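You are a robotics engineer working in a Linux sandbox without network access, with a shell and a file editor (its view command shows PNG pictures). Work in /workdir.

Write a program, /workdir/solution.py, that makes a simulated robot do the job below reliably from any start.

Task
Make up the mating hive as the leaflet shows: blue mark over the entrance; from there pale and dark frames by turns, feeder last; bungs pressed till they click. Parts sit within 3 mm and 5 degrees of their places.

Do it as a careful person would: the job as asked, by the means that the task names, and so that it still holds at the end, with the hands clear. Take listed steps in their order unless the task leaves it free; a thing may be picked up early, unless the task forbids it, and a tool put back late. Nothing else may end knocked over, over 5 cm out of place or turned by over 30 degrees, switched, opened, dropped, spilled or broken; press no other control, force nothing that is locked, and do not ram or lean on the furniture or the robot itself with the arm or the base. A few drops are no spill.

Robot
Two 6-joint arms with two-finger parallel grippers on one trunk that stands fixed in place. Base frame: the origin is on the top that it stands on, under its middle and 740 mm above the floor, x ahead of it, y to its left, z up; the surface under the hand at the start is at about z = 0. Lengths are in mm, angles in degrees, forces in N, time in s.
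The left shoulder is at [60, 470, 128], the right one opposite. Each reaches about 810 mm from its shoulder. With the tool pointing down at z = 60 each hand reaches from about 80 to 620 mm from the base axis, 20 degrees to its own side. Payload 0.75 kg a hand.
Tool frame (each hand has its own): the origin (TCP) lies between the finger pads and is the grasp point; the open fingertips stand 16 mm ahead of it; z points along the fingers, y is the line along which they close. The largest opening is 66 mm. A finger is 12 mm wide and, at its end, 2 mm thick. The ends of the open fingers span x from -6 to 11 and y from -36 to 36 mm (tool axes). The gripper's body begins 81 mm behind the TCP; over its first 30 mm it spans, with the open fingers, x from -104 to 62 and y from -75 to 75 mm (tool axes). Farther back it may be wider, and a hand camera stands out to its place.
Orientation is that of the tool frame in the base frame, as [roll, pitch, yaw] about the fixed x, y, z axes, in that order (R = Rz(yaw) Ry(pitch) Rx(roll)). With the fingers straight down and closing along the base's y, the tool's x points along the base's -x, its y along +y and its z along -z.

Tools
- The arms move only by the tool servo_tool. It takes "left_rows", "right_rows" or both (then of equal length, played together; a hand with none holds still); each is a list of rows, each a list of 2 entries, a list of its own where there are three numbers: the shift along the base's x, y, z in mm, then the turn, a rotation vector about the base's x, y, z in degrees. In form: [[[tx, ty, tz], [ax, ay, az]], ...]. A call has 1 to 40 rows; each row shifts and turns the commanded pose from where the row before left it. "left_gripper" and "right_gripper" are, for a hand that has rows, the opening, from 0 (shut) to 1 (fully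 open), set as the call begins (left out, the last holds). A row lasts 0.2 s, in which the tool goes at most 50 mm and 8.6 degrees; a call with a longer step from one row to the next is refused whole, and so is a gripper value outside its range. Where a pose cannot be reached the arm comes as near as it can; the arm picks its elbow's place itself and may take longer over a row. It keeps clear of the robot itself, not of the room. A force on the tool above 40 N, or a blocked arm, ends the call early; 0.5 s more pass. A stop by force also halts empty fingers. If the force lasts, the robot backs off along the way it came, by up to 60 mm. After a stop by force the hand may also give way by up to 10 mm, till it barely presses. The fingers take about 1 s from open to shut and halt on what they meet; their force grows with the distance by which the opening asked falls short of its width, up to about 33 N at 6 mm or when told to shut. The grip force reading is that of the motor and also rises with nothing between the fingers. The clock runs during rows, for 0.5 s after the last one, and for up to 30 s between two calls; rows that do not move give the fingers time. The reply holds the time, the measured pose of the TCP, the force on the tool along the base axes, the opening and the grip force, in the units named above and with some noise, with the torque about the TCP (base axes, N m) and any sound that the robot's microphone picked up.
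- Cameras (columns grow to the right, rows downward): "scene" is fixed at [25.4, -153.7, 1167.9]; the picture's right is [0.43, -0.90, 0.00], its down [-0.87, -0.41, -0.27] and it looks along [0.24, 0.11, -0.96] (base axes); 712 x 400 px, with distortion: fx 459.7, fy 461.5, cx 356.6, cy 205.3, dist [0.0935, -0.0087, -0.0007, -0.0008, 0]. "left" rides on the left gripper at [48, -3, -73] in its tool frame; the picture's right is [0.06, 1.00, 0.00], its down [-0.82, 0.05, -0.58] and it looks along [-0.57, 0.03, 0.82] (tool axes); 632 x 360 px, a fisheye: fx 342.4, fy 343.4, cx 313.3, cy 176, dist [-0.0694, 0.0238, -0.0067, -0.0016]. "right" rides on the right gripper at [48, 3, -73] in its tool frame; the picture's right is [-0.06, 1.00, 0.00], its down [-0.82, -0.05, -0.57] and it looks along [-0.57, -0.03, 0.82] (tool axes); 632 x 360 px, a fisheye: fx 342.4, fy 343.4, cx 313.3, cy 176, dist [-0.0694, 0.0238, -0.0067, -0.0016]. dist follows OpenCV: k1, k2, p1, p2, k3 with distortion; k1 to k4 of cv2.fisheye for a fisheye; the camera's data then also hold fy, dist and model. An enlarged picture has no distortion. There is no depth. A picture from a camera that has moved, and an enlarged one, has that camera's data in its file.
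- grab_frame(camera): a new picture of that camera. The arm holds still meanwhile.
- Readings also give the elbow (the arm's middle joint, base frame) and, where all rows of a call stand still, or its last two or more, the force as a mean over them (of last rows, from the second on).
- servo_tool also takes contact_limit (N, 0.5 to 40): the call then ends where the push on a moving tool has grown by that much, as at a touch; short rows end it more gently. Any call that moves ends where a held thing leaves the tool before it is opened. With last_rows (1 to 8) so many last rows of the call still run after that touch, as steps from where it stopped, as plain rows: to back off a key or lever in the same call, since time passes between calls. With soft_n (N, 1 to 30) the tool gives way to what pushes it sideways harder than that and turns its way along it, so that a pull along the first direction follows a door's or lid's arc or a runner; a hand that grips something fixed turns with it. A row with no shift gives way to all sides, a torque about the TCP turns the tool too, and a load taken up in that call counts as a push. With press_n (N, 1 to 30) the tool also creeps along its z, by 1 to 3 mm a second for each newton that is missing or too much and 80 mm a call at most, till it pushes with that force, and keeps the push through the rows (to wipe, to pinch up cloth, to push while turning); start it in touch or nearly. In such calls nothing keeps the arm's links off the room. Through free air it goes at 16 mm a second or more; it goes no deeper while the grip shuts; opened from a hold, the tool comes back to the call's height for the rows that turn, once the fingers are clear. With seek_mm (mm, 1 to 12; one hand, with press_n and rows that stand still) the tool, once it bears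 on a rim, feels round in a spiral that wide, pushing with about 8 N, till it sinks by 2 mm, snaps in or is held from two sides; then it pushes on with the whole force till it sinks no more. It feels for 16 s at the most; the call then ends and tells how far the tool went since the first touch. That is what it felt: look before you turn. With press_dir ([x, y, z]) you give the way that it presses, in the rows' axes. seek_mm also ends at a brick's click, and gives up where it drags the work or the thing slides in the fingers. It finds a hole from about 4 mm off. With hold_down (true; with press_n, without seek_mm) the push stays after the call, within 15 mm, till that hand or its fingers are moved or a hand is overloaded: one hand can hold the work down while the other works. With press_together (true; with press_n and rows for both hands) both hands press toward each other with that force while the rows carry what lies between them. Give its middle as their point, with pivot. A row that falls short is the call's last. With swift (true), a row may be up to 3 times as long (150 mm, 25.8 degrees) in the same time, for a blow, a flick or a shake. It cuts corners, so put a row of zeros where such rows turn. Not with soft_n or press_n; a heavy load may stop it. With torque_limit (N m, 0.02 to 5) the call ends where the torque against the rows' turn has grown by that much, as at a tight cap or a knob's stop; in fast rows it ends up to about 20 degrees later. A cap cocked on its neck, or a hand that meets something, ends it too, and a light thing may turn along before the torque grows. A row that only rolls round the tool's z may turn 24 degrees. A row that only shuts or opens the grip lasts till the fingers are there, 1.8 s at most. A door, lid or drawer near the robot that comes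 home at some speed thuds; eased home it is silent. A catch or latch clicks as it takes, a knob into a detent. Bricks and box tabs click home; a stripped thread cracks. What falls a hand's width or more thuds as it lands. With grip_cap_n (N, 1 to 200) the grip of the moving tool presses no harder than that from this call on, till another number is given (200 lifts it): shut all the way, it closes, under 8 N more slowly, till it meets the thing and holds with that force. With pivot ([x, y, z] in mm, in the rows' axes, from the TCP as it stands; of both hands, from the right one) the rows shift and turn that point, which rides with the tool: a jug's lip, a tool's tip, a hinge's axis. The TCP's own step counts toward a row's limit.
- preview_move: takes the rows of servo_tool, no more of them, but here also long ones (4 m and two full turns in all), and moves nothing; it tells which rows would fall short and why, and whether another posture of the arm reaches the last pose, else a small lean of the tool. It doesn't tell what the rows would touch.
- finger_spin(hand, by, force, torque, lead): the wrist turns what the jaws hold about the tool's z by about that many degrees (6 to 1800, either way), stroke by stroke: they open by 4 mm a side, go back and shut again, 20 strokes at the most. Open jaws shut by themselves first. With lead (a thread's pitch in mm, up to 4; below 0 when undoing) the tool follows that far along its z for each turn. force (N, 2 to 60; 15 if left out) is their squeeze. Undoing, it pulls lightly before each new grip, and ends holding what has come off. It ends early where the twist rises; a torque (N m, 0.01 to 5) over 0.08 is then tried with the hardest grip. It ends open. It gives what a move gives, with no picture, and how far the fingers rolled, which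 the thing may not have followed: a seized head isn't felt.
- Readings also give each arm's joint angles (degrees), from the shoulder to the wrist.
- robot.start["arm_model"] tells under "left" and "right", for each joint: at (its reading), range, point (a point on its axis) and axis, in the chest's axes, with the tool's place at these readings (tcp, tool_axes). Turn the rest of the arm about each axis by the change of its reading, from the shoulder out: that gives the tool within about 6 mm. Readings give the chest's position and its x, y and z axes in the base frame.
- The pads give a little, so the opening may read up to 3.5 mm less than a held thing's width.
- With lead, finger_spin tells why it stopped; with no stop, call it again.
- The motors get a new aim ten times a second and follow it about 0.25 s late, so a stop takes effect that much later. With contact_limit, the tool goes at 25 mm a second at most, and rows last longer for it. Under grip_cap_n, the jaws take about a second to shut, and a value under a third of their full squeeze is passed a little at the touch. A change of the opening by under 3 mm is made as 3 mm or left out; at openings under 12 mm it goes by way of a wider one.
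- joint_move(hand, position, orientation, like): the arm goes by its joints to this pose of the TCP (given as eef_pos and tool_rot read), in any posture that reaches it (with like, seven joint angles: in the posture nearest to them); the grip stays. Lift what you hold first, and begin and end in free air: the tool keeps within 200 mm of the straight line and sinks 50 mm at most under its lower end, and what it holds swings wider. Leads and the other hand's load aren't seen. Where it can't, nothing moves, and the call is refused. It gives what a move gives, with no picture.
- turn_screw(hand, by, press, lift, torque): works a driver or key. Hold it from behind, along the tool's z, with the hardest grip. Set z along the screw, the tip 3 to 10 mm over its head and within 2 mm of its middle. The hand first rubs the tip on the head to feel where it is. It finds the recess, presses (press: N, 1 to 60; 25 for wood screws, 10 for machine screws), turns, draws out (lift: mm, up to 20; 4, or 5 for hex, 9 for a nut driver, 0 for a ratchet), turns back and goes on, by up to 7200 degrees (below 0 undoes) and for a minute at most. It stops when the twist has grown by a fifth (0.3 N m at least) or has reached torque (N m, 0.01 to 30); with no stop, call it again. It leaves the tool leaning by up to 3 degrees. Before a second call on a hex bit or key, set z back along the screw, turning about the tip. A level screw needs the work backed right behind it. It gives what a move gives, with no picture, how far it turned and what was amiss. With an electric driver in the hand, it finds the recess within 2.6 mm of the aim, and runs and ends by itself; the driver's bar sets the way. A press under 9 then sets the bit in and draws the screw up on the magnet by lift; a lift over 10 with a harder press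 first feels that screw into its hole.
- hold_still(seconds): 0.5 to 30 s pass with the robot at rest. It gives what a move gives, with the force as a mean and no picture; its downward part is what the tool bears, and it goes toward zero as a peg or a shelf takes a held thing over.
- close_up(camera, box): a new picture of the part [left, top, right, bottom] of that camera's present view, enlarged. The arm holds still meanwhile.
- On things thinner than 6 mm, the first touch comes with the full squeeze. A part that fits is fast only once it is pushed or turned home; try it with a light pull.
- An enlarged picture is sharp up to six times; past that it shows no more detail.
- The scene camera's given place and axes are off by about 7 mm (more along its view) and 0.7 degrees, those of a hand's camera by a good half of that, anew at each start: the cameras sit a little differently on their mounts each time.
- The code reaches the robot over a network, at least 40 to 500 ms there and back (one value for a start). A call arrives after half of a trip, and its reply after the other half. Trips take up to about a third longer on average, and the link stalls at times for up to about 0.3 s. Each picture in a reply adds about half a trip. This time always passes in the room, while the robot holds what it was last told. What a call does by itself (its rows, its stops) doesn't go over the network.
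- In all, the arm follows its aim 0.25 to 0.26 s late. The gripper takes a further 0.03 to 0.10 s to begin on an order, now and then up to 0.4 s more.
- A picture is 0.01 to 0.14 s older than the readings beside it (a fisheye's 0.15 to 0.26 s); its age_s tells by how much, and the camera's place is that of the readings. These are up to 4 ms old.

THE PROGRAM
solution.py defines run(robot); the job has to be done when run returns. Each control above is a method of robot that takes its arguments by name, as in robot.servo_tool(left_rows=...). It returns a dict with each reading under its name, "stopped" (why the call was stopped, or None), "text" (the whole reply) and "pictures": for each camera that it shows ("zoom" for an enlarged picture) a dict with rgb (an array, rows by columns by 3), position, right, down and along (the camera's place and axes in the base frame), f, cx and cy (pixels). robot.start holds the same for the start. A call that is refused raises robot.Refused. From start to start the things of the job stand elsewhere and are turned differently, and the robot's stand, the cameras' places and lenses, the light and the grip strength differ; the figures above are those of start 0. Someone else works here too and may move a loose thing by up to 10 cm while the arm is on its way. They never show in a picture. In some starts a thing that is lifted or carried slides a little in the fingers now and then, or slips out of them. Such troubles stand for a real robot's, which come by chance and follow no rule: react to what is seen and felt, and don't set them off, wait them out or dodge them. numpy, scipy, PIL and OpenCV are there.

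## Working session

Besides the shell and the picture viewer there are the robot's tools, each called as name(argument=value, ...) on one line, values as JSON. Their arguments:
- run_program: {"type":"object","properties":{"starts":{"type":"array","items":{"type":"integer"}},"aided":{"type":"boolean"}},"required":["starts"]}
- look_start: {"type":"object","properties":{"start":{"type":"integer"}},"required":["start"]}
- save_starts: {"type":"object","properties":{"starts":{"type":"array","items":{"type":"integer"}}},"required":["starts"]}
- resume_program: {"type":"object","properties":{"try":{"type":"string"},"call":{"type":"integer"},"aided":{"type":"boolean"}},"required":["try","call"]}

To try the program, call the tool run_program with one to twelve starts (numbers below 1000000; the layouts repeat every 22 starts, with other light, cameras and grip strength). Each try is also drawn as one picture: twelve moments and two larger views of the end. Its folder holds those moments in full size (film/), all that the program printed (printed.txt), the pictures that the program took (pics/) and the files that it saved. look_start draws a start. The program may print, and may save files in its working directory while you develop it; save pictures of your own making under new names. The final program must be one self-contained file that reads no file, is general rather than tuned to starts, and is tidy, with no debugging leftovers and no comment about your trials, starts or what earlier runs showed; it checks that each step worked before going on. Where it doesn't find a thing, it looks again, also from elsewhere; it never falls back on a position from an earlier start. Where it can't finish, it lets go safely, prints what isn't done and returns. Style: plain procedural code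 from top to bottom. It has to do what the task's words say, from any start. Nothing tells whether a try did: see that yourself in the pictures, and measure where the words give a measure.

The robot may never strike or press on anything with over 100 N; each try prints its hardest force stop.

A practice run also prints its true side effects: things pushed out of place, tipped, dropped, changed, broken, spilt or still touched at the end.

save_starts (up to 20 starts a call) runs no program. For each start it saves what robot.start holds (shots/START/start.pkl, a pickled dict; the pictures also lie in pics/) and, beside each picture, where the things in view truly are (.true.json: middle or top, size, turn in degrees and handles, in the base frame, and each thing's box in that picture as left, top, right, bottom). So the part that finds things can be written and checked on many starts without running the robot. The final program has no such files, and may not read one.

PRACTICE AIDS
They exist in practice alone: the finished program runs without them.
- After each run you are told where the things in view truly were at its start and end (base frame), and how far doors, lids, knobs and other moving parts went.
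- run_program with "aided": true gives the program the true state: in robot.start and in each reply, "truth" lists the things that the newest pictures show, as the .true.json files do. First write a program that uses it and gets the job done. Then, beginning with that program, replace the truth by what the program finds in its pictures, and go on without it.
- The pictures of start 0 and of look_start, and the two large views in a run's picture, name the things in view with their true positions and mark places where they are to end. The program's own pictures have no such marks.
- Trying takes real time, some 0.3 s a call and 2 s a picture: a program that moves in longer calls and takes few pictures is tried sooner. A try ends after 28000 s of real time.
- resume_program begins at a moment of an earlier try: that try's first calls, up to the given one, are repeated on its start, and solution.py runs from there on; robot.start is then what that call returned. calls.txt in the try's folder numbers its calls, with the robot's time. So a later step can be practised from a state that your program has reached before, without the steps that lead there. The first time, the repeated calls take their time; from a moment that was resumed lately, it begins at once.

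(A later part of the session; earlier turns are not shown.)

```bash
cd /workdir && cat src/a_poses.py src/b_shapes.py src/c_arms.py
```

```text
from functools import cache
from itertools import product
from types import SimpleNamespace

import cv2
import numpy as np
from scipy.linalg import block_diag
from scipy.sparse.csgraph import dijkstra
from scipy.spatial.transform import Rotation

DEG = np.pi / 180


# ---------------------------------------------------------------------------
# Poses: 4 x 4 matrices in mm. A twist is a shift and a turn (radians) about a pose's own origin.
# ---------------------------------------------------------------------------

def pose(place=(0, 0, 0), turn=None):
    out = np.eye(4)
    out[:3, 3] = place
    if turn is not None:
        out[:3, :3] = turn
    return out


def spin(axis, degrees):
    """The turn about a base axis by one angle, or by each of many."""
    i, j = {"x": (1, 2), "y": (2, 0), "z": (0, 1)}[axis]
    out = np.zeros(np.shape(degrees) + (3, 3))
    out[..., 3 - i - j, 3 - i - j] = 1
    out[..., i, i] = out[..., j, j] = np.cos(degrees * DEG)
    out[..., j, i] = np.sin(degrees * DEG)
    out[..., i, j] = -out[..., j, i]
    return out


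def inverse(at):
    return pose(-at[:3, :3].T @ at[:3, 3], at[:3, :3].T)


def carry(at, points):
    return np.asarray(points, float) @ at[:3, :3].T + at[:3, 3]


def nudged(at, twist):
    return pose(at[:3, 3] + twist[:3], Rotation.from_rotvec(twist[3:]).as_matrix() @ at[:3, :3])


def many_nudged(at, twists):
    out = np.tile(np.eye(4), (len(twists), 1, 1))
    out[:, :3, :3] = Rotation.from_rotvec(twists[:, 3:]).as_matrix() @ at[:3, :3]
    out[:, :3, 3] = at[:3, 3] + twists[:, :3]
    return out


def shifted(at, by):
    return pose(at[:3, 3] + by, at[:3, :3])


def twist_to(goal, at):
    return np.r_[goal[:3, 3] - at[:3, 3], Rotation.from_matrix(goal[:3, :3] @ at[:3, :3].T).as_rotvec()]


def gap(one, other):
    """How far two poses are apart, in mm and in degrees."""
    twist = twist_to(one, other)
    return np.linalg.norm(twist[:3]), np.linalg.norm(twist[3:]) / DEG


def yaw_of(at):
    return np.arctan2(at[1, 0], at[0, 0]) / DEG


def unit(vectors):
    return vectors / np.maximum(np.linalg.norm(vectors, axis=-1, keepdims=True), 1e-12)


def spread(shift, turn):
    """Standard deviations of a twist from mm and degrees, each one number or three."""
    return np.r_[np.broadcast_to(shift, 3), np.broadcast_to(turn, 3) * DEG]


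# ---------------------------------------------------------------------------
# Shapes: unions of boxes (which may taper upward), with points along their visible edges.
# ---------------------------------------------------------------------------

FACES = [(0, 3, 2, 1), (4, 5, 6, 7), (0, 1, 5, 4), (1, 2, 6, 5), (2, 3, 7, 6), (3, 0, 4, 7)]
EDGES = [(0, 1, 0, 2), (1, 2, 0, 3), (2, 3, 0, 4), (3, 0, 0, 5), (4, 5, 1, 2), (5, 6, 1, 3),
         (6, 7, 1, 4), (7, 4, 1, 5), (0, 4, 2, 5), (1, 5, 2, 3), (2, 6, 3, 4), (3, 7, 4, 5)]


def box(x0, x1, y0, y1, z0, z1, taper=(0, 0, 0, 0)):
    """The eight corners of a box whose top is drawn in by taper at its x0, x1, y0 and y1 sides."""
    a, b, c, d = np.broadcast_to(taper, 4)
    return np.array([(x0, y0, z0), (x1, y0, z0), (x1, y1, z0), (x0, y1, z0), (x0 + a, y0 + c, z1),
                     (x1 - b, y0 + c, z1), (x1 - b, y1 - d, z1), (x0 + a, y1 - d, z1)], float)


def mirrored(solids, axes):
    for axis in axes:
        flip = np.where(np.arange(3) == "xyz".index(axis), -1, 1)
        solids = solids + [solid * flip for solid in solids]
    return solids


def planes_of(solids):
    corners = np.array(solids)[:, FACES]
    normals = unit(np.cross(corners[:, :, 2] - corners[:, :, 0], corners[:, :, 3] - corners[:, :, 1]))
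    outward = corners.mean(2) - np.array(solids).mean(1)[:, None]
    normals *= np.sign((normals * outward).sum(-1))[..., None]
    return np.concatenate([normals, -(normals * corners.mean(2)).sum(-1, keepdims=True)], -1)


def depth_in(planes, points):
    """How deep each point lies in the union of the solids; negative outside."""
    return -(planes[..., :3] @ points.T + planes[..., 3:]).max(1).min(0)


def shape(solids, rings=(), drums=(), pitch=5.0):
    """rings are circles (x, y, z, radius); drums are cylinders about z (radius, z0, z1)."""
    points, ways = [np.zeros((0, 3))], [np.zeros((0, 3))]
    planes = planes_of(solids) if solids else None
    for index, solid in enumerate(solids):
        for a, b, one, other in EDGES:
            length = np.linalg.norm(solid[b] - solid[a])
            if length < 3.5:
                continue
            count = max(2, int(round(length / pitch)))
            share = (np.arange(count) + 0.5) / count
            along = solid[a] + share[:, None] * (solid[b] - solid[a])
            first, second = planes[index, one, :3], planes[index, other, :3]
            filled = sum(depth_in(planes, along + 0.3 * side) > 0 for side in (first - second, second - first, first + second))
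            real = filled % 2 == 0
            points.append(along[real])
            ways.append(np.tile((solid[b] - solid[a]) / length, (real.sum(), 1)))
    solids, rings = list(solids), list(rings)
    for radius, z0, z1 in drums:
        rings += [(0, 0, z0, radius), (0, 0, z1, radius)]
        slab = box(-0.966 * radius, 0.966 * radius, -0.258 * radius, 0.258 * radius, z0, z1)
        solids += [slab @ spin("z", angle).T for angle in range(0, 180, 30)]
    for x, y, z, radius in rings:
        angle = np.arange(32) * np.pi / 16
        points.append(np.c_[x + radius * np.cos(angle), y + radius * np.sin(angle), np.full(32, z)])
        ways.append(np.c_[-np.sin(angle), np.cos(angle), np.zeros(32)])
    corners = np.concatenate(solids)
    return {"planes": planes_of(solids), "points": np.concatenate(points), "ways": np.concatenate(ways), "drums": drums,
            "corners": corners, "hull": np.concatenate(points + [corners]), "low": corners.min(0), "high": corners.max(0)}


def apart(ones, others, enough=30.0):
    """The least distance, up to enough, between two lists of shapes with their poses; negative where they overlap."""
    least = enough
    for one, other in product(ones, others):
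        for (form, at), (solid, solid_at) in ((one, other), (other, one)):
            into = inverse(solid_at) @ at
            corners = carry(into, form["corners"])
            if (corners.min(0) > solid["high"] + least).any() or (corners.max(0) < solid["low"] - least).any():
                break
            points = carry(into, form["hull"])
            points = points[((points > solid["low"] - max(least, 0)) & (points < solid["high"] + max(least, 0))).all(1)]
            least = min(least, -depth_in(solid["planes"], points).max(initial=-enough))
    return least


# ---------------------------------------------------------------------------
# The arms' kinematics. Joint angles are in degrees, and the left arm mirrors the right one.
# ---------------------------------------------------------------------------

OTHER = {"left": "right", "right": "left"}
MIRROR = {"left": -1, "right": 1}
UPPER_ARM, UPPER_ARM_BEND, FOREARM, WRIST_TO_TCP = np.hypot(60, 300), np.arctan2(60, 300), 300.0, 200.0
LINKS = ((0, 0, 0), (0, 0, 0), (60, 0, 300), (0, 0, FOREARM), (0, 0, 0), (0, 0, WRIST_TO_TCP))
JOINT_RANGE = np.array([[-175, 175], [-104, 70], [2, 178], [-175, 175], [-105, 126], [-175, 175]], float)


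def shoulder(hand):
    return np.array([60.0, -470.0 * MIRROR[hand], 128.0])


def chain(hand, joints):
    """The pose of each link; the last one is the tool's."""
    at, links = pose(shoulder(hand)), []
    for axis, angle, link in zip("zyyzyz", joints, LINKS):
        at = at @ pose(link, spin(axis, angle * (MIRROR[hand] if axis == "z" else 1)))
        links.append(at)
    return links


def jacobian(hand, joints, point):
    """The twist at a point of the tool for one degree of each joint."""
    links = np.array(chain(hand, joints))
    axes = np.where(np.array([axis == "z" for axis in "zyyzyz"])[:, None], MIRROR[hand] * links[:, :3, 2], links[:, :3, 1])
    return np.c_[np.cross(axes, point - links[:, :3, 3]), axes].T * DEG


def joints_for(hand, tools):
    """The joint angles (elbow up) for one or many tool poses, and the spare reach in mm, which is negative out of reach."""
    x, y, z = np.moveaxis(tools[..., :3, 3] - WRIST_TO_TCP * tools[..., :3, 2] - shoulder(hand), -1, 0)
    heading, far = np.arctan2(y, x), np.sqrt(x * x + y * y + z * z)
    bend = np.arccos(np.clip((far ** 2 - UPPER_ARM ** 2 - FOREARM ** 2) / (2 * UPPER_ARM * FOREARM), -1, 1))
    lean = np.arctan2(np.hypot(x, y), z) - np.arctan2(FOREARM * np.sin(bend), UPPER_ARM + FOREARM * np.cos(bend))
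    rest = spin("y", -(lean + bend) / DEG) @ spin("z", -heading / DEG) @ tools[..., :3, :3]
    sign = MIRROR[hand]
    joints = np.stack([sign * heading, lean - UPPER_ARM_BEND, bend + UPPER_ARM_BEND, sign * np.arctan2(rest[..., 1, 2], rest[..., 0, 2]),
                       np.arccos(np.clip(rest[..., 2, 2], -1, 1)), sign * np.arctan2(rest[..., 2, 1], -rest[..., 2, 0])], -1) / DEG
    leeway = np.minimum(joints - JOINT_RANGE[:, 0], JOINT_RANGE[:, 1] - joints).min(-1) - 5
    return joints, np.minimum.reduce([UPPER_ARM + FOREARM - far, 3 * leeway, 3 * (joints[..., 4] - 15), np.hypot(x, y) - 80])


def hand_turn(heading, lean=0.0):
    """The tool pointing down with its camera looking toward the heading, then leaning its fingers that way by lean."""
    return spin("z", heading) @ spin("y", -lean) @ np.diag([-1.0, 1, -1])


# ---------------------------------------------------------------------------
# Where a hand truly is. The readings are off by errors in the arm's base, its joints and its
# tool; these 18 numbers are learnt from sightings, in which the hand's camera finds its own pose.
# ---------------------------------------------------------------------------

ERROR_DOUBT = np.r_[spread((12, 12, 4), (0.4, 0.4, 1.0)), np.full(6, 3.0), spread(4, 0.5)]


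def base_error(arm):
    return nudged(np.eye(4), arm.errors[:6])


def hand_at(arm, joints=None):
    joints = arm.joints if joints is None else joints
    return base_error(arm) @ chain(arm.hand, joints + arm.errors[6:12])[-1] @ nudged(np.eye(4), arm.errors[12:])


def joints_to(arm, hands):
    """The readings at which the hand truly has these poses, and the spare reach."""
    joints, spare = joints_for(arm.hand, inverse(base_error(arm)) @ hands @ inverse(nudged(np.eye(4), arm.errors[12:])))
    return joints - arm.errors[6:12], spare


def error_slopes(arm, joints):
    """The camera's pose at these readings, and its twist for a unit of each error."""
    hand = hand_at(arm, joints)
    camera = hand @ arm.mount
    slopes = np.zeros((6, 18))
    slopes[:, 6:12] = jacobian(arm.hand, joints + arm.errors[6:12], carry(inverse(base_error(arm)), camera[:3, 3]))
    for first, frame in ((0, np.eye(4)), (12, hand)):
        slopes[:3, first:first + 3] = slopes[3:, first + 3:first + 6] = frame[:3, :3]
        slopes[:3, first + 3:first + 6] = np.cross(frame[:3, :3].T, camera[:3, 3] - frame[:3, 3]).T
    return camera, slopes


def learn_errors(arm):
    """Fits the errors to all sightings; the newest counts most, and one that disagrees with the rest counts little."""
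    for _ in range(5):
        normal, pull = np.diag(ERROR_DOUBT ** -2), -arm.errors * ERROR_DOUBT ** -2
        for age, (joints, seen, covariance) in enumerate(reversed(arm.sightings)):
            camera, slopes = error_slopes(arm, joints)
            miss = twist_to(seen, camera)
            weight = np.linalg.inv(covariance + np.diag(spread(0.2, 0.05) ** 2) * (16 if age else 1))
            weight /= 1 + (miss @ weight @ miss / 20 if age else 0)
            normal, pull = normal + slopes.T @ weight @ slopes, pull + slopes.T @ weight @ miss
        arm.errors = arm.errors + np.linalg.solve(normal, pull)
    arm.covariance = np.linalg.inv(normal)
```

```bash
cd /workdir && cat src/d_vision.py src/e_parts.py
```

```text
# ---------------------------------------------------------------------------
# Pictures, and the fitting of shapes to their edges.
# ---------------------------------------------------------------------------

# Colours in a picture that is balanced on the board: R - G and G - B as shares of R + G + B,
# the leeway of each, and the R + G + B below which a pixel is too dim.
BOARD_COLOUR = np.array([215, 195, 165])
COLOURS = {"white": (0.003, 0.0, 0.022, 0.035, 660), "pale": (0.025, 0.07, 0.04, 0.055, 660), "brown": (0.11, 0.07, 0.045, 0.04, 250),
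           "pink": (0.18, 0.012, 0.075, 0.03, 300), "red": (0.33, 0.025, 0.15, 0.05, 250), "yellow": (0.045, 0.23, 0.06, 0.09, 400),
           "green": (-0.05, 0.08, 0.045, 0.05, 250), "blue": (-0.14, -0.25, 0.16, 0.17, 60)}


def to_pixels(view, points):
    """Pixels of points given in the camera's axes."""
    x, y, z = points[..., 0], points[..., 1], points[..., 2]
    if view["model"] == "fisheye":
        reach = np.maximum(np.hypot(x, y), 1e-9)
        angle = np.minimum(np.arctan2(reach, z), 1.3)
        scale = angle * np.polyval(np.r_[view["dist"][::-1], 1], angle ** 2) / reach
        x, y = x * scale, y * scale
    else:
        x, y = x / np.maximum(z, 1), y / np.maximum(z, 1)
        if view["model"] == "radial":
            k1, k2, p1, p2, _ = view["dist"]
            r2 = np.minimum(x * x + y * y, 2)
            grow = 1 + k1 * r2 + k2 * r2 * r2
            x, y = x * grow + 2 * p1 * x * y + p2 * (r2 + 2 * x * x), y * grow + p1 * (r2 + 2 * y * y) + 2 * p2 * x * y
    return np.stack([view["f"] * x + view["cx"], view["fy"] * y + view["cy"]], -1)


def to_rays(view, pixels):
    """Unit rays in the camera's axes through pixels."""
    pixels = np.asarray(pixels, float).reshape(-1, 1, 2)
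    matrix = np.array([[view["f"], 0, view["cx"]], [0, view["fy"], view["cy"]], [0, 0, 1]])
    if view["model"] == "fisheye":
        flat = cv2.fisheye.undistortPoints(pixels, matrix, np.array(view["dist"], float))
    else:
        flat = cv2.undistortPoints(pixels, matrix, np.array(view["dist"], float))
    return unit(np.c_[flat.reshape(-1, 2), np.ones(len(pixels))])


def make_view(picture):
    """A picture with its lens, the place that the robot gives for its camera, and its colour gradients.

    Its screens are shapes that hide others and have their poses in the camera's axes."""
    view = {"model": picture.get("model", "plain"), "dist": np.array(picture.get("dist", np.zeros(5))), "f": picture["f"],
            "fy": picture.get("fy", picture["f"]), "cx": picture["cx"], "cy": picture["cy"]}
    axes = Rotation.from_matrix(np.c_[picture["right"], picture["down"], picture["along"]]).as_matrix()
    view["given"] = pose(picture["position"], axes)
    view["rgb"] = cv2.GaussianBlur(picture["rgb"].astype(np.float32), (0, 0), 0.7)
    view["gx"] = cv2.Scharr(view["rgb"], cv2.CV_32F, 1, 0, scale=1 / 32)
    view["gy"] = cv2.Scharr(view["rgb"], cv2.CV_32F, 0, 1, scale=1 / 32)
    view["size"], view["screens"] = np.array(picture["rgb"].shape[1::-1]), []
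    view["balance"] = np.float32([1.2, 1.2, 1.2])
    return view


def sample(image, pixels):
    flat = pixels.reshape(-1, 2).astype(np.float32)
    padded = np.zeros((-(-len(flat) // 1000) * 1000 or 1000, 2), np.float32)
    padded[:len(flat)] = flat
    values = cv2.remap(image, padded.reshape(-1, 1000, 2), None, cv2.INTER_LINEAR, borderMode=cv2.BORDER_CONSTANT)
    return values.reshape((-1,) + image.shape[2:])[:len(flat)].reshape(pixels.shape[:-1] + image.shape[2:])


def in_frame(view, pixels, margin=3):
    return ((pixels >= margin) & (pixels <= view["size"] - 1 - margin)).all(-1)


def tint(view, colour):
    """How like one of the COLOURS each pixel is, from 0 to 1."""
    redness, yellowness, red_leeway, yellow_leeway, bright = COLOURS[colour]
    red, green, blue = np.moveaxis(view["rgb"] * view["balance"], -1, 0)
    total = red + green + blue + 1
    off = (((red - green) / total - redness) / red_leeway) ** 2 + (((green - blue) / total - yellowness) / yellow_leeway) ** 2
    return (np.minimum(total / bright, 1) ** 3 / (1 + off ** 2)).astype(np.float32)


def hidden(eye, points, things):
    """Which points are screened from the eye by any of the things, each a shape and its pose."""
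    out = np.zeros(len(points), bool)
    for form, at in things if len(points) else ():
        back = inverse(at)
        start, end = carry(back, points), carry(back, eye)
        run = end - start
        start = start + 0.5 * unit(run)
        with np.errstate(divide="ignore", invalid="ignore"):
            a, b = (form["low"] - start) / run, (form["high"] - start) / run
            near = np.flatnonzero(~out & (np.maximum(np.minimum(a, b).max(1), 0) < np.minimum(np.maximum(a, b).min(1), 1)))
            normals, offsets = form["planes"][..., :3].reshape(-1, 3), form["planes"][..., 3].ravel()
            height = (start[near] @ normals.T + offsets + 0.05).reshape(len(near), len(form["planes"]), 6)
            rate = (run[near] @ normals.T + 1e-9).reshape(height.shape)
            cross = -height / rate
        enter = np.maximum(np.where(rate < 0, cross, -np.inf).max(2), 0)
        leave = np.minimum(np.where(rate > 0, cross, np.inf).min(2), 1)
        out[near] = (enter < leave).any(1)
    return out


def in_sight(view, camera, points, screens):
    """The pixels of points, and which of them the picture shows."""
    local = carry(inverse(camera), points)
    pixels = to_pixels(view, local)
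    shown = (local[:, 2] > 20) & in_frame(view, pixels)
    shown[shown] = ~hidden(camera[:3, 3], points[shown], screens + [(form, camera @ at) for form, at in view["screens"]])
    return pixels, shown


def outline(view, camera, form, at, screens):
    """The points and directions, in the shape's own axes, of its edges that this picture can show."""
    points, ways = form["points"], form["ways"]
    eye = carry(inverse(at), camera[:3, 3])
    for radius, z0, z1 in form["drums"]:
        side = np.arccos(min(radius / max(np.hypot(eye[0], eye[1]), 1e-6), 1))
        for angle in np.arctan2(eye[1], eye[0]) + np.array([side, -side]) if side > 0.5 else ():
            heights = np.linspace(z0, z1, 7)[1:-1]
            points = np.r_[points, np.c_[np.full(5, radius * np.cos(angle)), np.full(5, radius * np.sin(angle)), heights]]
            ways = np.r_[ways, np.tile([0, 0, 1.0], (5, 1))]
    kept = (np.abs((unit(points - eye) * ways).sum(1)) < 0.95) & in_sight(view, camera, carry(at, points), [(form, at)] + screens)[1]
    return points[kept], ways[kept]


def traces(view, seen_from, points, ways):
    """Where edge points fall in the picture, and the edges' normals there."""
    local = carry(seen_from, points)
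    pixels = to_pixels(view, local)
    tangents = unit(to_pixels(view, local + 0.5 * ways @ seen_from[:3, :3].T) - pixels)
    return pixels, tangents[:, ::-1] * [1, -1]


def find_edges(view, pixels, normals, reach):
    """For each point, the three best edges of like direction across it: their offsets in pixels and their merits."""
    steps = np.arange(-reach - 1, reach + 2)
    tangents = normals[:, ::-1] * [1, -1]
    grid = pixels[:, None] + steps[:, None] * normals[:, None]
    gx, gy = (sum(sample(view[key], grid + side * tangents[:, None]) for side in (-1.5, 0, 1.5)) / 3 for key in ("gx", "gy"))
    across = np.linalg.norm(gx * normals[:, None, :1] + gy * normals[:, None, 1:], axis=2)
    along = np.linalg.norm(gx * tangents[:, None, :1] + gy * tangents[:, None, 1:], axis=2)
    before, middle, after = across[:, :-2], across[:, 1:-1], across[:, 2:]
    strength = np.maximum(middle - 2.0 * along[:, 1:-1] - 1.0, 0)
    merit = np.where((middle > before) & (middle >= after) & in_frame(view, grid[:, 1:-1], 2), strength / (strength + 4), 0)
    offsets = steps[1:-1] + 0.5 * (before - after) / np.minimum(before - 2 * middle + after, -1e-6)
    best = np.argsort(-merit * np.exp(-0.5 * (steps[1:-1] / reach) ** 2), axis=1)[:, :3]
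    return np.clip(np.take_along_axis(offsets, best, 1), -reach - 1, reach + 1), np.take_along_axis(merit, best, 1)


def doubt_of(at, shift, turn, pivot=None):
    """A doubt is six twists by which a pose may be off: here, mm along and degrees about the axes of a pivot."""
    pivot = pose(at[:3, 3]) if pivot is None else pivot
    axes = pivot[:3, :3]
    return np.block([[axes, np.cross(axes.T, at[:3, 3] - pivot[:3, 3]).T], [np.zeros((3, 3)), axes]]) * spread(shift, turn)


def item(at, doubt=None, form=None, seen=True):
    """A camera or a thing in a fit: its pose, its doubt (None: fixed), its shape, and whether its edges count."""
    return {"at": at, "guess": at, "doubt": doubt, "form": form, "seen": seen and form is not None}


def screens_for(items, name):
    return [(other["form"], other["at"]) for key, other in items.items() if key != name and other["form"] is not None]


def slopes(view, camera, at, points, normals):
    """For each edge point: its place, and how many pixels it moves across its edge for a millimetre along each base axis."""
    places = carry(at, points)
    local = carry(inverse(camera), places)
    moved = to_pixels(view, local[:, None] + 0.1 * camera[:3, :3]) - to_pixels(view, local)[:, None]
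    return places, 10 * (moved * normals[:, None]).sum(2)


def fit(shots, items, reaches=(10, 6, 4, 3)):
    """Moves the items so that their edges meet those in the shots, each a view and the name of its camera.

    Each item then holds its new pose, its covariance, and the share of its edges that was found ("score")."""
    free = [name for name, thing in items.items() if thing["doubt"] is not None]
    slot = {name: slice(6 * i, 6 * i + 6) for i, name in enumerate(free)}
    firmness = np.linalg.inv(block_diag(*[items[name]["doubt"] @ items[name]["doubt"].T for name in free]))
    for round_number, reach in enumerate(reaches):
        if round_number % 2 == 0:
            edges = [(view, camera, name, outline(view, items[camera]["at"], thing["form"], thing["at"], screens_for(items, name)))
                     for view, camera in shots for name, thing in items.items() if thing["seen"]]
        rows, offsets, merits, owners = [np.zeros((0, len(firmness)))], [np.zeros((0, 3))], [np.zeros((0, 3))], []
        for view, camera, name, (points, ways) in edges:
            if len(points):
                pixels, normals = traces(view, inverse(items[camera]["at"]) @ items[name]["at"], points, ways)
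                places, slope = slopes(view, items[camera]["at"], items[name]["at"], points, normals)
                row = np.zeros((len(points), len(firmness)))
                for key, sign in ((name, 1), (camera, -1)):
                    if key in slot:
                        row[:, slot[key]] = sign * np.c_[slope, np.cross(places - items[key]["at"][:3, 3], slope)]
                offset, merit = find_edges(view, pixels, normals, reach)
                rows, offsets, merits = rows + [row], offsets + [offset], merits + [merit]
                owners += [(name, camera)] * len(points)
        rows, offsets, merits = np.concatenate(rows), np.concatenate(offsets), np.concatenate(merits)
        pull = np.concatenate([twist_to(items[name]["guess"], items[name]["at"]) for name in free])
        step = np.zeros(len(firmness))
        for width in np.geomspace(reach / 2, max(reach / 4, 0.8), 5):
            likeness = merits * np.exp(-0.5 * ((offsets - (rows @ step)[:, None]) / width) ** 2)
            weights = likeness / (likeness.sum(1, keepdims=True) + 0.25) / (width ** 2 + 1.5)
            normal = (rows.T * weights.sum(1)) @ rows + firmness
            step = np.linalg.solve(normal, rows.T @ (weights * offsets).sum(1) + firmness @ pull)
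        for name in free:
            items[name]["at"] = nudged(items[name]["at"], step[slot[name]])
    found = (merits * np.exp(-0.5 * (offsets - (rows @ step)[:, None]) ** 2)).max(1)
    covariance = np.linalg.inv(normal)
    for name, thing in items.items():
        own = np.array([name in owner for owner in owners], bool)
        thing["count"], thing["score"] = int(own.sum()), found[own].sum() / max(own.sum(), 1)
        thing["covariance"] = covariance[slot[name], slot[name]] if name in slot else np.zeros((6, 6))
    return found.sum() - 0.2 * len(found) - 0.5 * (pull - step) @ firmness @ (pull - step)


def edge_distances(view):
    """For eight edge directions, each pixel's distance to the nearest edge of that direction."""
    if "distances" not in view:
        gx, gy = view["gx"], view["gy"]
        xx, yy, xy = (gx * gx).sum(2), (gy * gy).sum(2), (gx * gy).sum(2)
        angle = 0.5 * np.arctan2(cv2.blur(2 * xy, (3, 3)), cv2.blur(xx - yy, (3, 3)))
        size = np.sqrt(xx + yy) * 8
        ridge = cv2.Canny((size * np.cos(angle)).astype(np.int16), (size * np.sin(angle)).astype(np.int16), 30, 50, L2gradient=True) > 0
        turn = angle / np.pi * 8
        view["distances"] = np.stack([cv2.distanceTransform((~(ridge & (np.abs((turn - k + 4) % 8 - 4) < 0.9))).astype(np.uint8), cv2.DIST_L2, 3)
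                                      for k in range(8)])
        view["nearness"] = {}
    return view["distances"]


def nearness(view, width):
    """Like edge_distances, as a reward that is the smaller the more such edges there are all around."""
    distances = edge_distances(view)
    if width not in view["nearness"]:
        near = np.exp(-0.5 * (distances / width) ** 2)
        view["nearness"][width] = np.stack([layer - 0.7 * cv2.blur(layer, (12 * width + 9,) * 2) for layer in near])
    return view["nearness"][width]


def rewards(view, seen_from, points, ways, layers):
    """The mean reward of edge points for each of many poses in the camera's axes."""
    turns = seen_from[:, :3, :3].transpose(0, 2, 1).astype(np.float32)
    local = points.astype(np.float32) @ turns + seen_from[:, None, :3, 3].astype(np.float32)
    pixels = to_pixels(view, local)
    tangents = to_pixels(view, local + ways.astype(np.float32) @ turns) - pixels
    layer = np.rint(np.arctan2(tangents[..., 1], tangents[..., 0]) / np.pi * 8 + 4).astype(int) % 8
    column, row = np.clip(np.rint(pixels), 0, view["size"] - 1).astype(int).transpose(2, 0, 1)
    return (layers[layer, row, column] * (in_frame(view, pixels) & (local[..., 2] > 20))).mean(1)


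def search(shots, items, name, tries=2500, keep=4):
    """The likeliest poses of one item (a camera or a thing) within its doubt, by a coarse match of edges."""
    random = np.random.default_rng(0)
    mover = items[name]
    groups = []
    for view, camera in shots:
        for key, thing in items.items():
            if thing["seen"] and name in (key, camera):
                points, ways = outline(view, items[camera]["at"], thing["form"], thing["at"], screens_for(items, key))
                if len(points):
                    groups.append((view, camera, key, points, ways))
    total = sum(len(group[3]) for group in groups)
    if total < 8:
        return [mover["at"]]

    def judge(draws, width, budget):
        moved, value, stride = many_nudged(mover["at"], draws @ mover["doubt"].T), 0, max(1, total // budget)
        for view, camera, key, points, ways in groups:
            seen_from = np.linalg.inv(moved) @ items[key]["at"] if camera == name else inverse(items[camera]["at"]) @ moved
            value = value + rewards(view, seen_from, points[::stride], ways[::stride], nearness(view, width)) * len(points) / total
        return value - 0.003 * (draws ** 2).sum(1)

    draws = random.normal(size=(tries, 6))
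    draws[0] = 0
    draws = draws[np.argsort(-judge(draws, 6, 120))[:20]]
    for width, scale in ((6, 0.25), (3, 0.15), (3, 0.1), (3, 0.06), (2, 0.04)):
        trials = draws[:, None] + random.normal(size=(len(draws), 40, 6)) * scale * random.random((1, 40, 1)) * 1.5
        trials[:, 0] = draws
        values = judge(trials.reshape(-1, 6), width, 200).reshape(len(draws), 40)
        draws = trials[np.arange(len(draws)), values.argmax(1)]
    chosen = []
    for draw in draws[np.argsort(-values.max(1))]:
        if len(chosen) < keep and all(np.linalg.norm(draw - other) > 0.3 for other in chosen):
            chosen.append(draw)
    return list(many_nudged(mover["at"], np.array(chosen) @ mover["doubt"].T))


def best_fit(shots, items, name, starts, reaches=(8, 5, 3)):
    """Fits from each of several poses of one item, and keeps the best outcome."""
    outcomes = []
    for start in starts:
        trial = {key: dict(thing) for key, thing in items.items()}
        trial[name]["at"] = start
        outcomes.append((fit(shots, trial, reaches), trial))
    value, trial = max(outcomes, key=lambda outcome: outcome[0])
    for key in items:
        items[key].update(trial[key])
    return value


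# ---------------------------------------------------------------------------
# The kit. A part's origin is under the middle of its footprint, and its -x end is the entrance's.
# ---------------------------------------------------------------------------

RACK_Y, RACK_SLOTS, HIVE_SLOTS = -175.0, np.arange(-126, 127, 42.0), np.arange(-78, 79, 26.0)

BOARD = shape([box(-160, 160, -440, 440, 0, 9)] + [side + (0, RACK_Y, 0) for side in mirrored([box(-145, 145, 53, 63, 9, 73.5)], "y")], pitch=7)
FLOOR = shape([box(-119, 119, -65, 65, 0, 12), box(107, 119, -53, 53, 12, 26)] + mirrored(
    [box(-94, 119, 53, 65, 12, 26), box(-93.5, -88.5, 41, 53, 12, 21)]
    + [box(x - 6.1, x + 6.1, 40.3, 52.5, 12, 30.8) for x in (-68.3, 100.3)]
    + [box(x - 6.1, x + 6.1, 40.3, 52.5, 30.8, 37, 2.4) for x in (-68.3, 100.3)], "y"))
BLOCK = shape([box(-6, 6, -52, 52, 7, 14)] + mirrored([box(-6, 6, 12, 52, 0, 7)], "y"), pitch=2.5)
BODY = shape(mirrored([box(91, 103, -65, 65, 0, 100)], "x") + mirrored(
    [box(-91, 91, 53, 65, 0, 73), box(-91, 91, 60, 65, 73, 100)]
    + [box(x + 9.7, x + 16.3, 53, 60, 73, 82.5, 1.5) for x in HIVE_SLOTS[:-1]], "y"))
FRAME = shape([box(-9, 9, -59, 59, 61, 69.5), box(-5.8, 5.8, -15.8, 15.8, 69.5, 85), box(-6.5, 6.5, -48, 48, 0, 61)], pitch=4)
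COVER = shape([box(-103, 103, -65, 65, 7, 13)] + mirrored([box(95, 103, -65, 65, 13, 35)], "x") + mirrored([box(-95, 95, 57, 65, 13, 35)], "y"),
              rings=[(62, 0, 13, 11.7), (-40, 0, 13, 7.8)])
ROOF = shape([box(-111.5, 111.5, -73.5, 73.5, 0, 25), box(-44.5, 44.5, -9.5, 9.5, 25, 46)])
BIG_BUNG = shape([], drums=[(11.5, 0, 6), (15.8, 6, 21.6)])
SMALL_BUNG = shape([], drums=[(7.5, 0, 6), (11.8, 6, 21.6)])

# What the hands keep clear of besides: the table, the leaflet behind the board, the camera's mast and the arms' feet.
TABLE = shape([box(-400, 1000, -900, 900, -50, 0)], pitch=900)
LEAFLET_ROOM = shape([box(172, 420, -330, 330, 0, 275, (95, 95, 0, 0))], pitch=25)
MAST = shape([box(-60, 90, -75, 75, 0, 30), box(-30, 70, -45, 45, 30, 700)], pitch=25)
ARM_FOOT = shape([], drums=[(104, 0, 30), (80, 30, 100), (60, 100, 170)])

# The arm's links, each in its own axes.
UPPER_ARM_LINK = shape([box(-30, 30, -35, 35, 0, 300), box(0, 90, -40, 40, 265, 335)], pitch=20)
FOREARM_LINK = shape([box(-30, 30, -35, 35, 0, 300)], pitch=20)
PALM = shape([box(-26, 40, -76, 76, -106, -80), box(20, 72, -16, 16, -102, -80), box(-105, -20, -25, 25, -145, -100),
              box(-40, 40, -40, 40, -235, -106)], pitch=10)
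FINGERTIP = np.array([1.2, 0, 18.6])


@cache
def fingers(width):
    """Both fingers, this far open."""
    y = width / 2
    return shape(mirrored([box(-16, 15, y, y + 16, -18, 18.6, (12, 8.6, 0, 14.4)), box(-28, 28, y, y + 27, -50, -18, (12, 13, 0, 11)),
                           box(-28, 28, y, y + 27, -80, -50)], "y"), pitch=4)


def finger_outline():
    """The edges by which the fully open fingers stand out in their own camera's picture."""
    corners = np.array(mirrored([box(-15.65, 14.1, 35.95, 48.9, -18.4, 18.65, (11.75, 7.95, -2.9, 14.3))], "y"))
    starts, ends = corners[:, [0, 2, 4]].reshape(-1, 1, 3), corners[:, [4, 6, 5]].reshape(-1, 1, 3)
    points = starts + np.linspace(0.05, 0.95, 14)[:, None] * (ends - starts)
    speck = shape([box(-1, 1, -1, 1, -200, -199)])
    return dict(speck, points=points.reshape(-1, 3), ways=np.broadcast_to(unit(ends - starts), points.shape).reshape(-1, 3))


def pinches(width, points, turn, leans, bite, cost=0.0):
    """Ways to hold a part: the hand's pose in the part's axes, the width between the fingers, and a cost."""
    turns = [turn @ hand_turn(0, lean) for lean in leans]
    return [(pose(point - way @ (FINGERTIP - (0, 0, bite)), way), width, cost) for point in np.array(points, float) for way in turns]


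def kind(form, grasps, likenesses, rests, lift, mouth, rolls=()):
    """A kind of part. It looks the same in so many turns about z, and rests in these turns. lift frees it from its place,
    and mouth is the height over its seat at which it may first touch. Close to a wall it may be taken askew by the rolls."""
    middle, alike = (form["low"] + form["high"]) / 2, [pose(turn=spin("z", 360 * i / likenesses)) for i in range(likenesses)]
    askew = [like @ pose(middle + (0, 0, abs(roll) / 10), spin("y", roll)) @ pose(-middle) for roll in rolls for like in alike]
    return SimpleNamespace(form=form, grasps=grasps, lift=lift, mouth=mouth, rests=rests, middle=middle,
                           likenesses=np.array(alike), takings=np.array(alike + askew))


UPRIGHT, ACROSS, BACK = np.eye(3), spin("z", 90), spin("z", 180)
LEANS, ALL_ROUND = np.arange(-45, 46, 5), np.r_[np.arange(-180, 180, 10), -135, -45, 45, 135]
KINDS = {
    "floor": kind(FLOOR, [], 1, [UPRIGHT], 0, 0),
    "block": kind(BLOCK, pinches(12, [(0, 0, 8)], ACROSS, ALL_ROUND, 4.5) + pinches(12, [(0, -25, 8), (0, 25, 8)], ACROSS, ALL_ROUND, 4.5, 1.5)
                  + pinches(14, [(0, -25, 7), (0, 25, 7)], spin("y", 90) @ ACROSS, ALL_ROUND, 3.5, 1.5),
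                  2, [UPRIGHT, spin("x", 90), spin("y", 90), spin("y", -90), spin("x", 180)], 40, 16, (-25, -20, -10, 10, 20, 25)),
    "body": kind(BODY, sum((pinches(5, [(0, -62.5, 92), (0, 62.5, 92)], turn, LEANS, 11) + pinches(12, [(-97, 0, 85), (97, 0, 85)], turn @ ACROSS, LEANS, 15, 1.5)
                            for turn in (UPRIGHT, BACK)), []), 1, [UPRIGHT], 25, 11),
    "frame": kind(FRAME, pinches(31.6, [(0, 0, 79)], UPRIGHT, np.arange(-135, 136, 5), 5), 2, [UPRIGHT, spin("y", 90), spin("y", -90)], 97, 27),
    "cover": kind(COVER, sum((pinches(8, [(0, -61, 26)], turn, LEANS, 8) + pinches(8, [(0, 61, 26)], turn, LEANS, 8)
                              + pinches(8, [(-99, 0, 26), (99, 0, 26)], turn @ ACROSS, LEANS, 8, 1.0) for turn in (UPRIGHT, BACK)), []), 1, [UPRIGHT], 22, 8),
    "big bung": kind(BIG_BUNG, pinches(32, [(0, 0, 16)], UPRIGHT, ALL_ROUND, 4.5) + pinches(32, [(0, 0, 11.5)], UPRIGHT, ALL_ROUND, 3, 1.5), 12, [UPRIGHT, spin("y", 90), spin("y", 180)], 30, 8),
    "small bung": kind(SMALL_BUNG, pinches(24, [(0, 0, 16)], UPRIGHT, ALL_ROUND, 4.5) + pinches(24, [(0, 0, 11.5)], UPRIGHT, ALL_ROUND, 3, 1.5), 12, [UPRIGHT, spin("y", 90), spin("y", 180)], 30, 8),
    "roof": kind(ROOF, pinches(19, [(0, 0, 37)], UPRIGHT, LEANS, 8), 2, [UPRIGHT], 28, 15),
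}

# The leaflet's steps in their order: each part's kind and colour, what it sits on, and where.
STEPS = {
    "entrance block": ("block", "pale", "floor", (-80.5, 0, 12)),
    "body": ("body", "white", "floor", (16, 0, 26.5)),
    "feeder": ("frame", "pink", "body", (HIVE_SLOTS[6], 0, 12)),
    **{f"dark frame {i + 1}": ("frame", "brown", "body", (x, 0, 12)) for i, x in enumerate(HIVE_SLOTS[1:6:2])},
    **{f"pale frame {i + 1}": ("frame", "pale", "body", (x, 0, 12)) for i, x in enumerate(HIVE_SLOTS[0:6:2])},
    "inner cover": ("cover", "pale", "body", (0, 0, 93)),
    "yellow bung": ("small bung", "yellow", "inner cover", (-40, 0, 7)),
    "red bung": ("big bung", "red", "inner cover", (62, 0, 7)),
    "roof": ("roof", "white", "inner cover", (0, 0, 22)),
}
```

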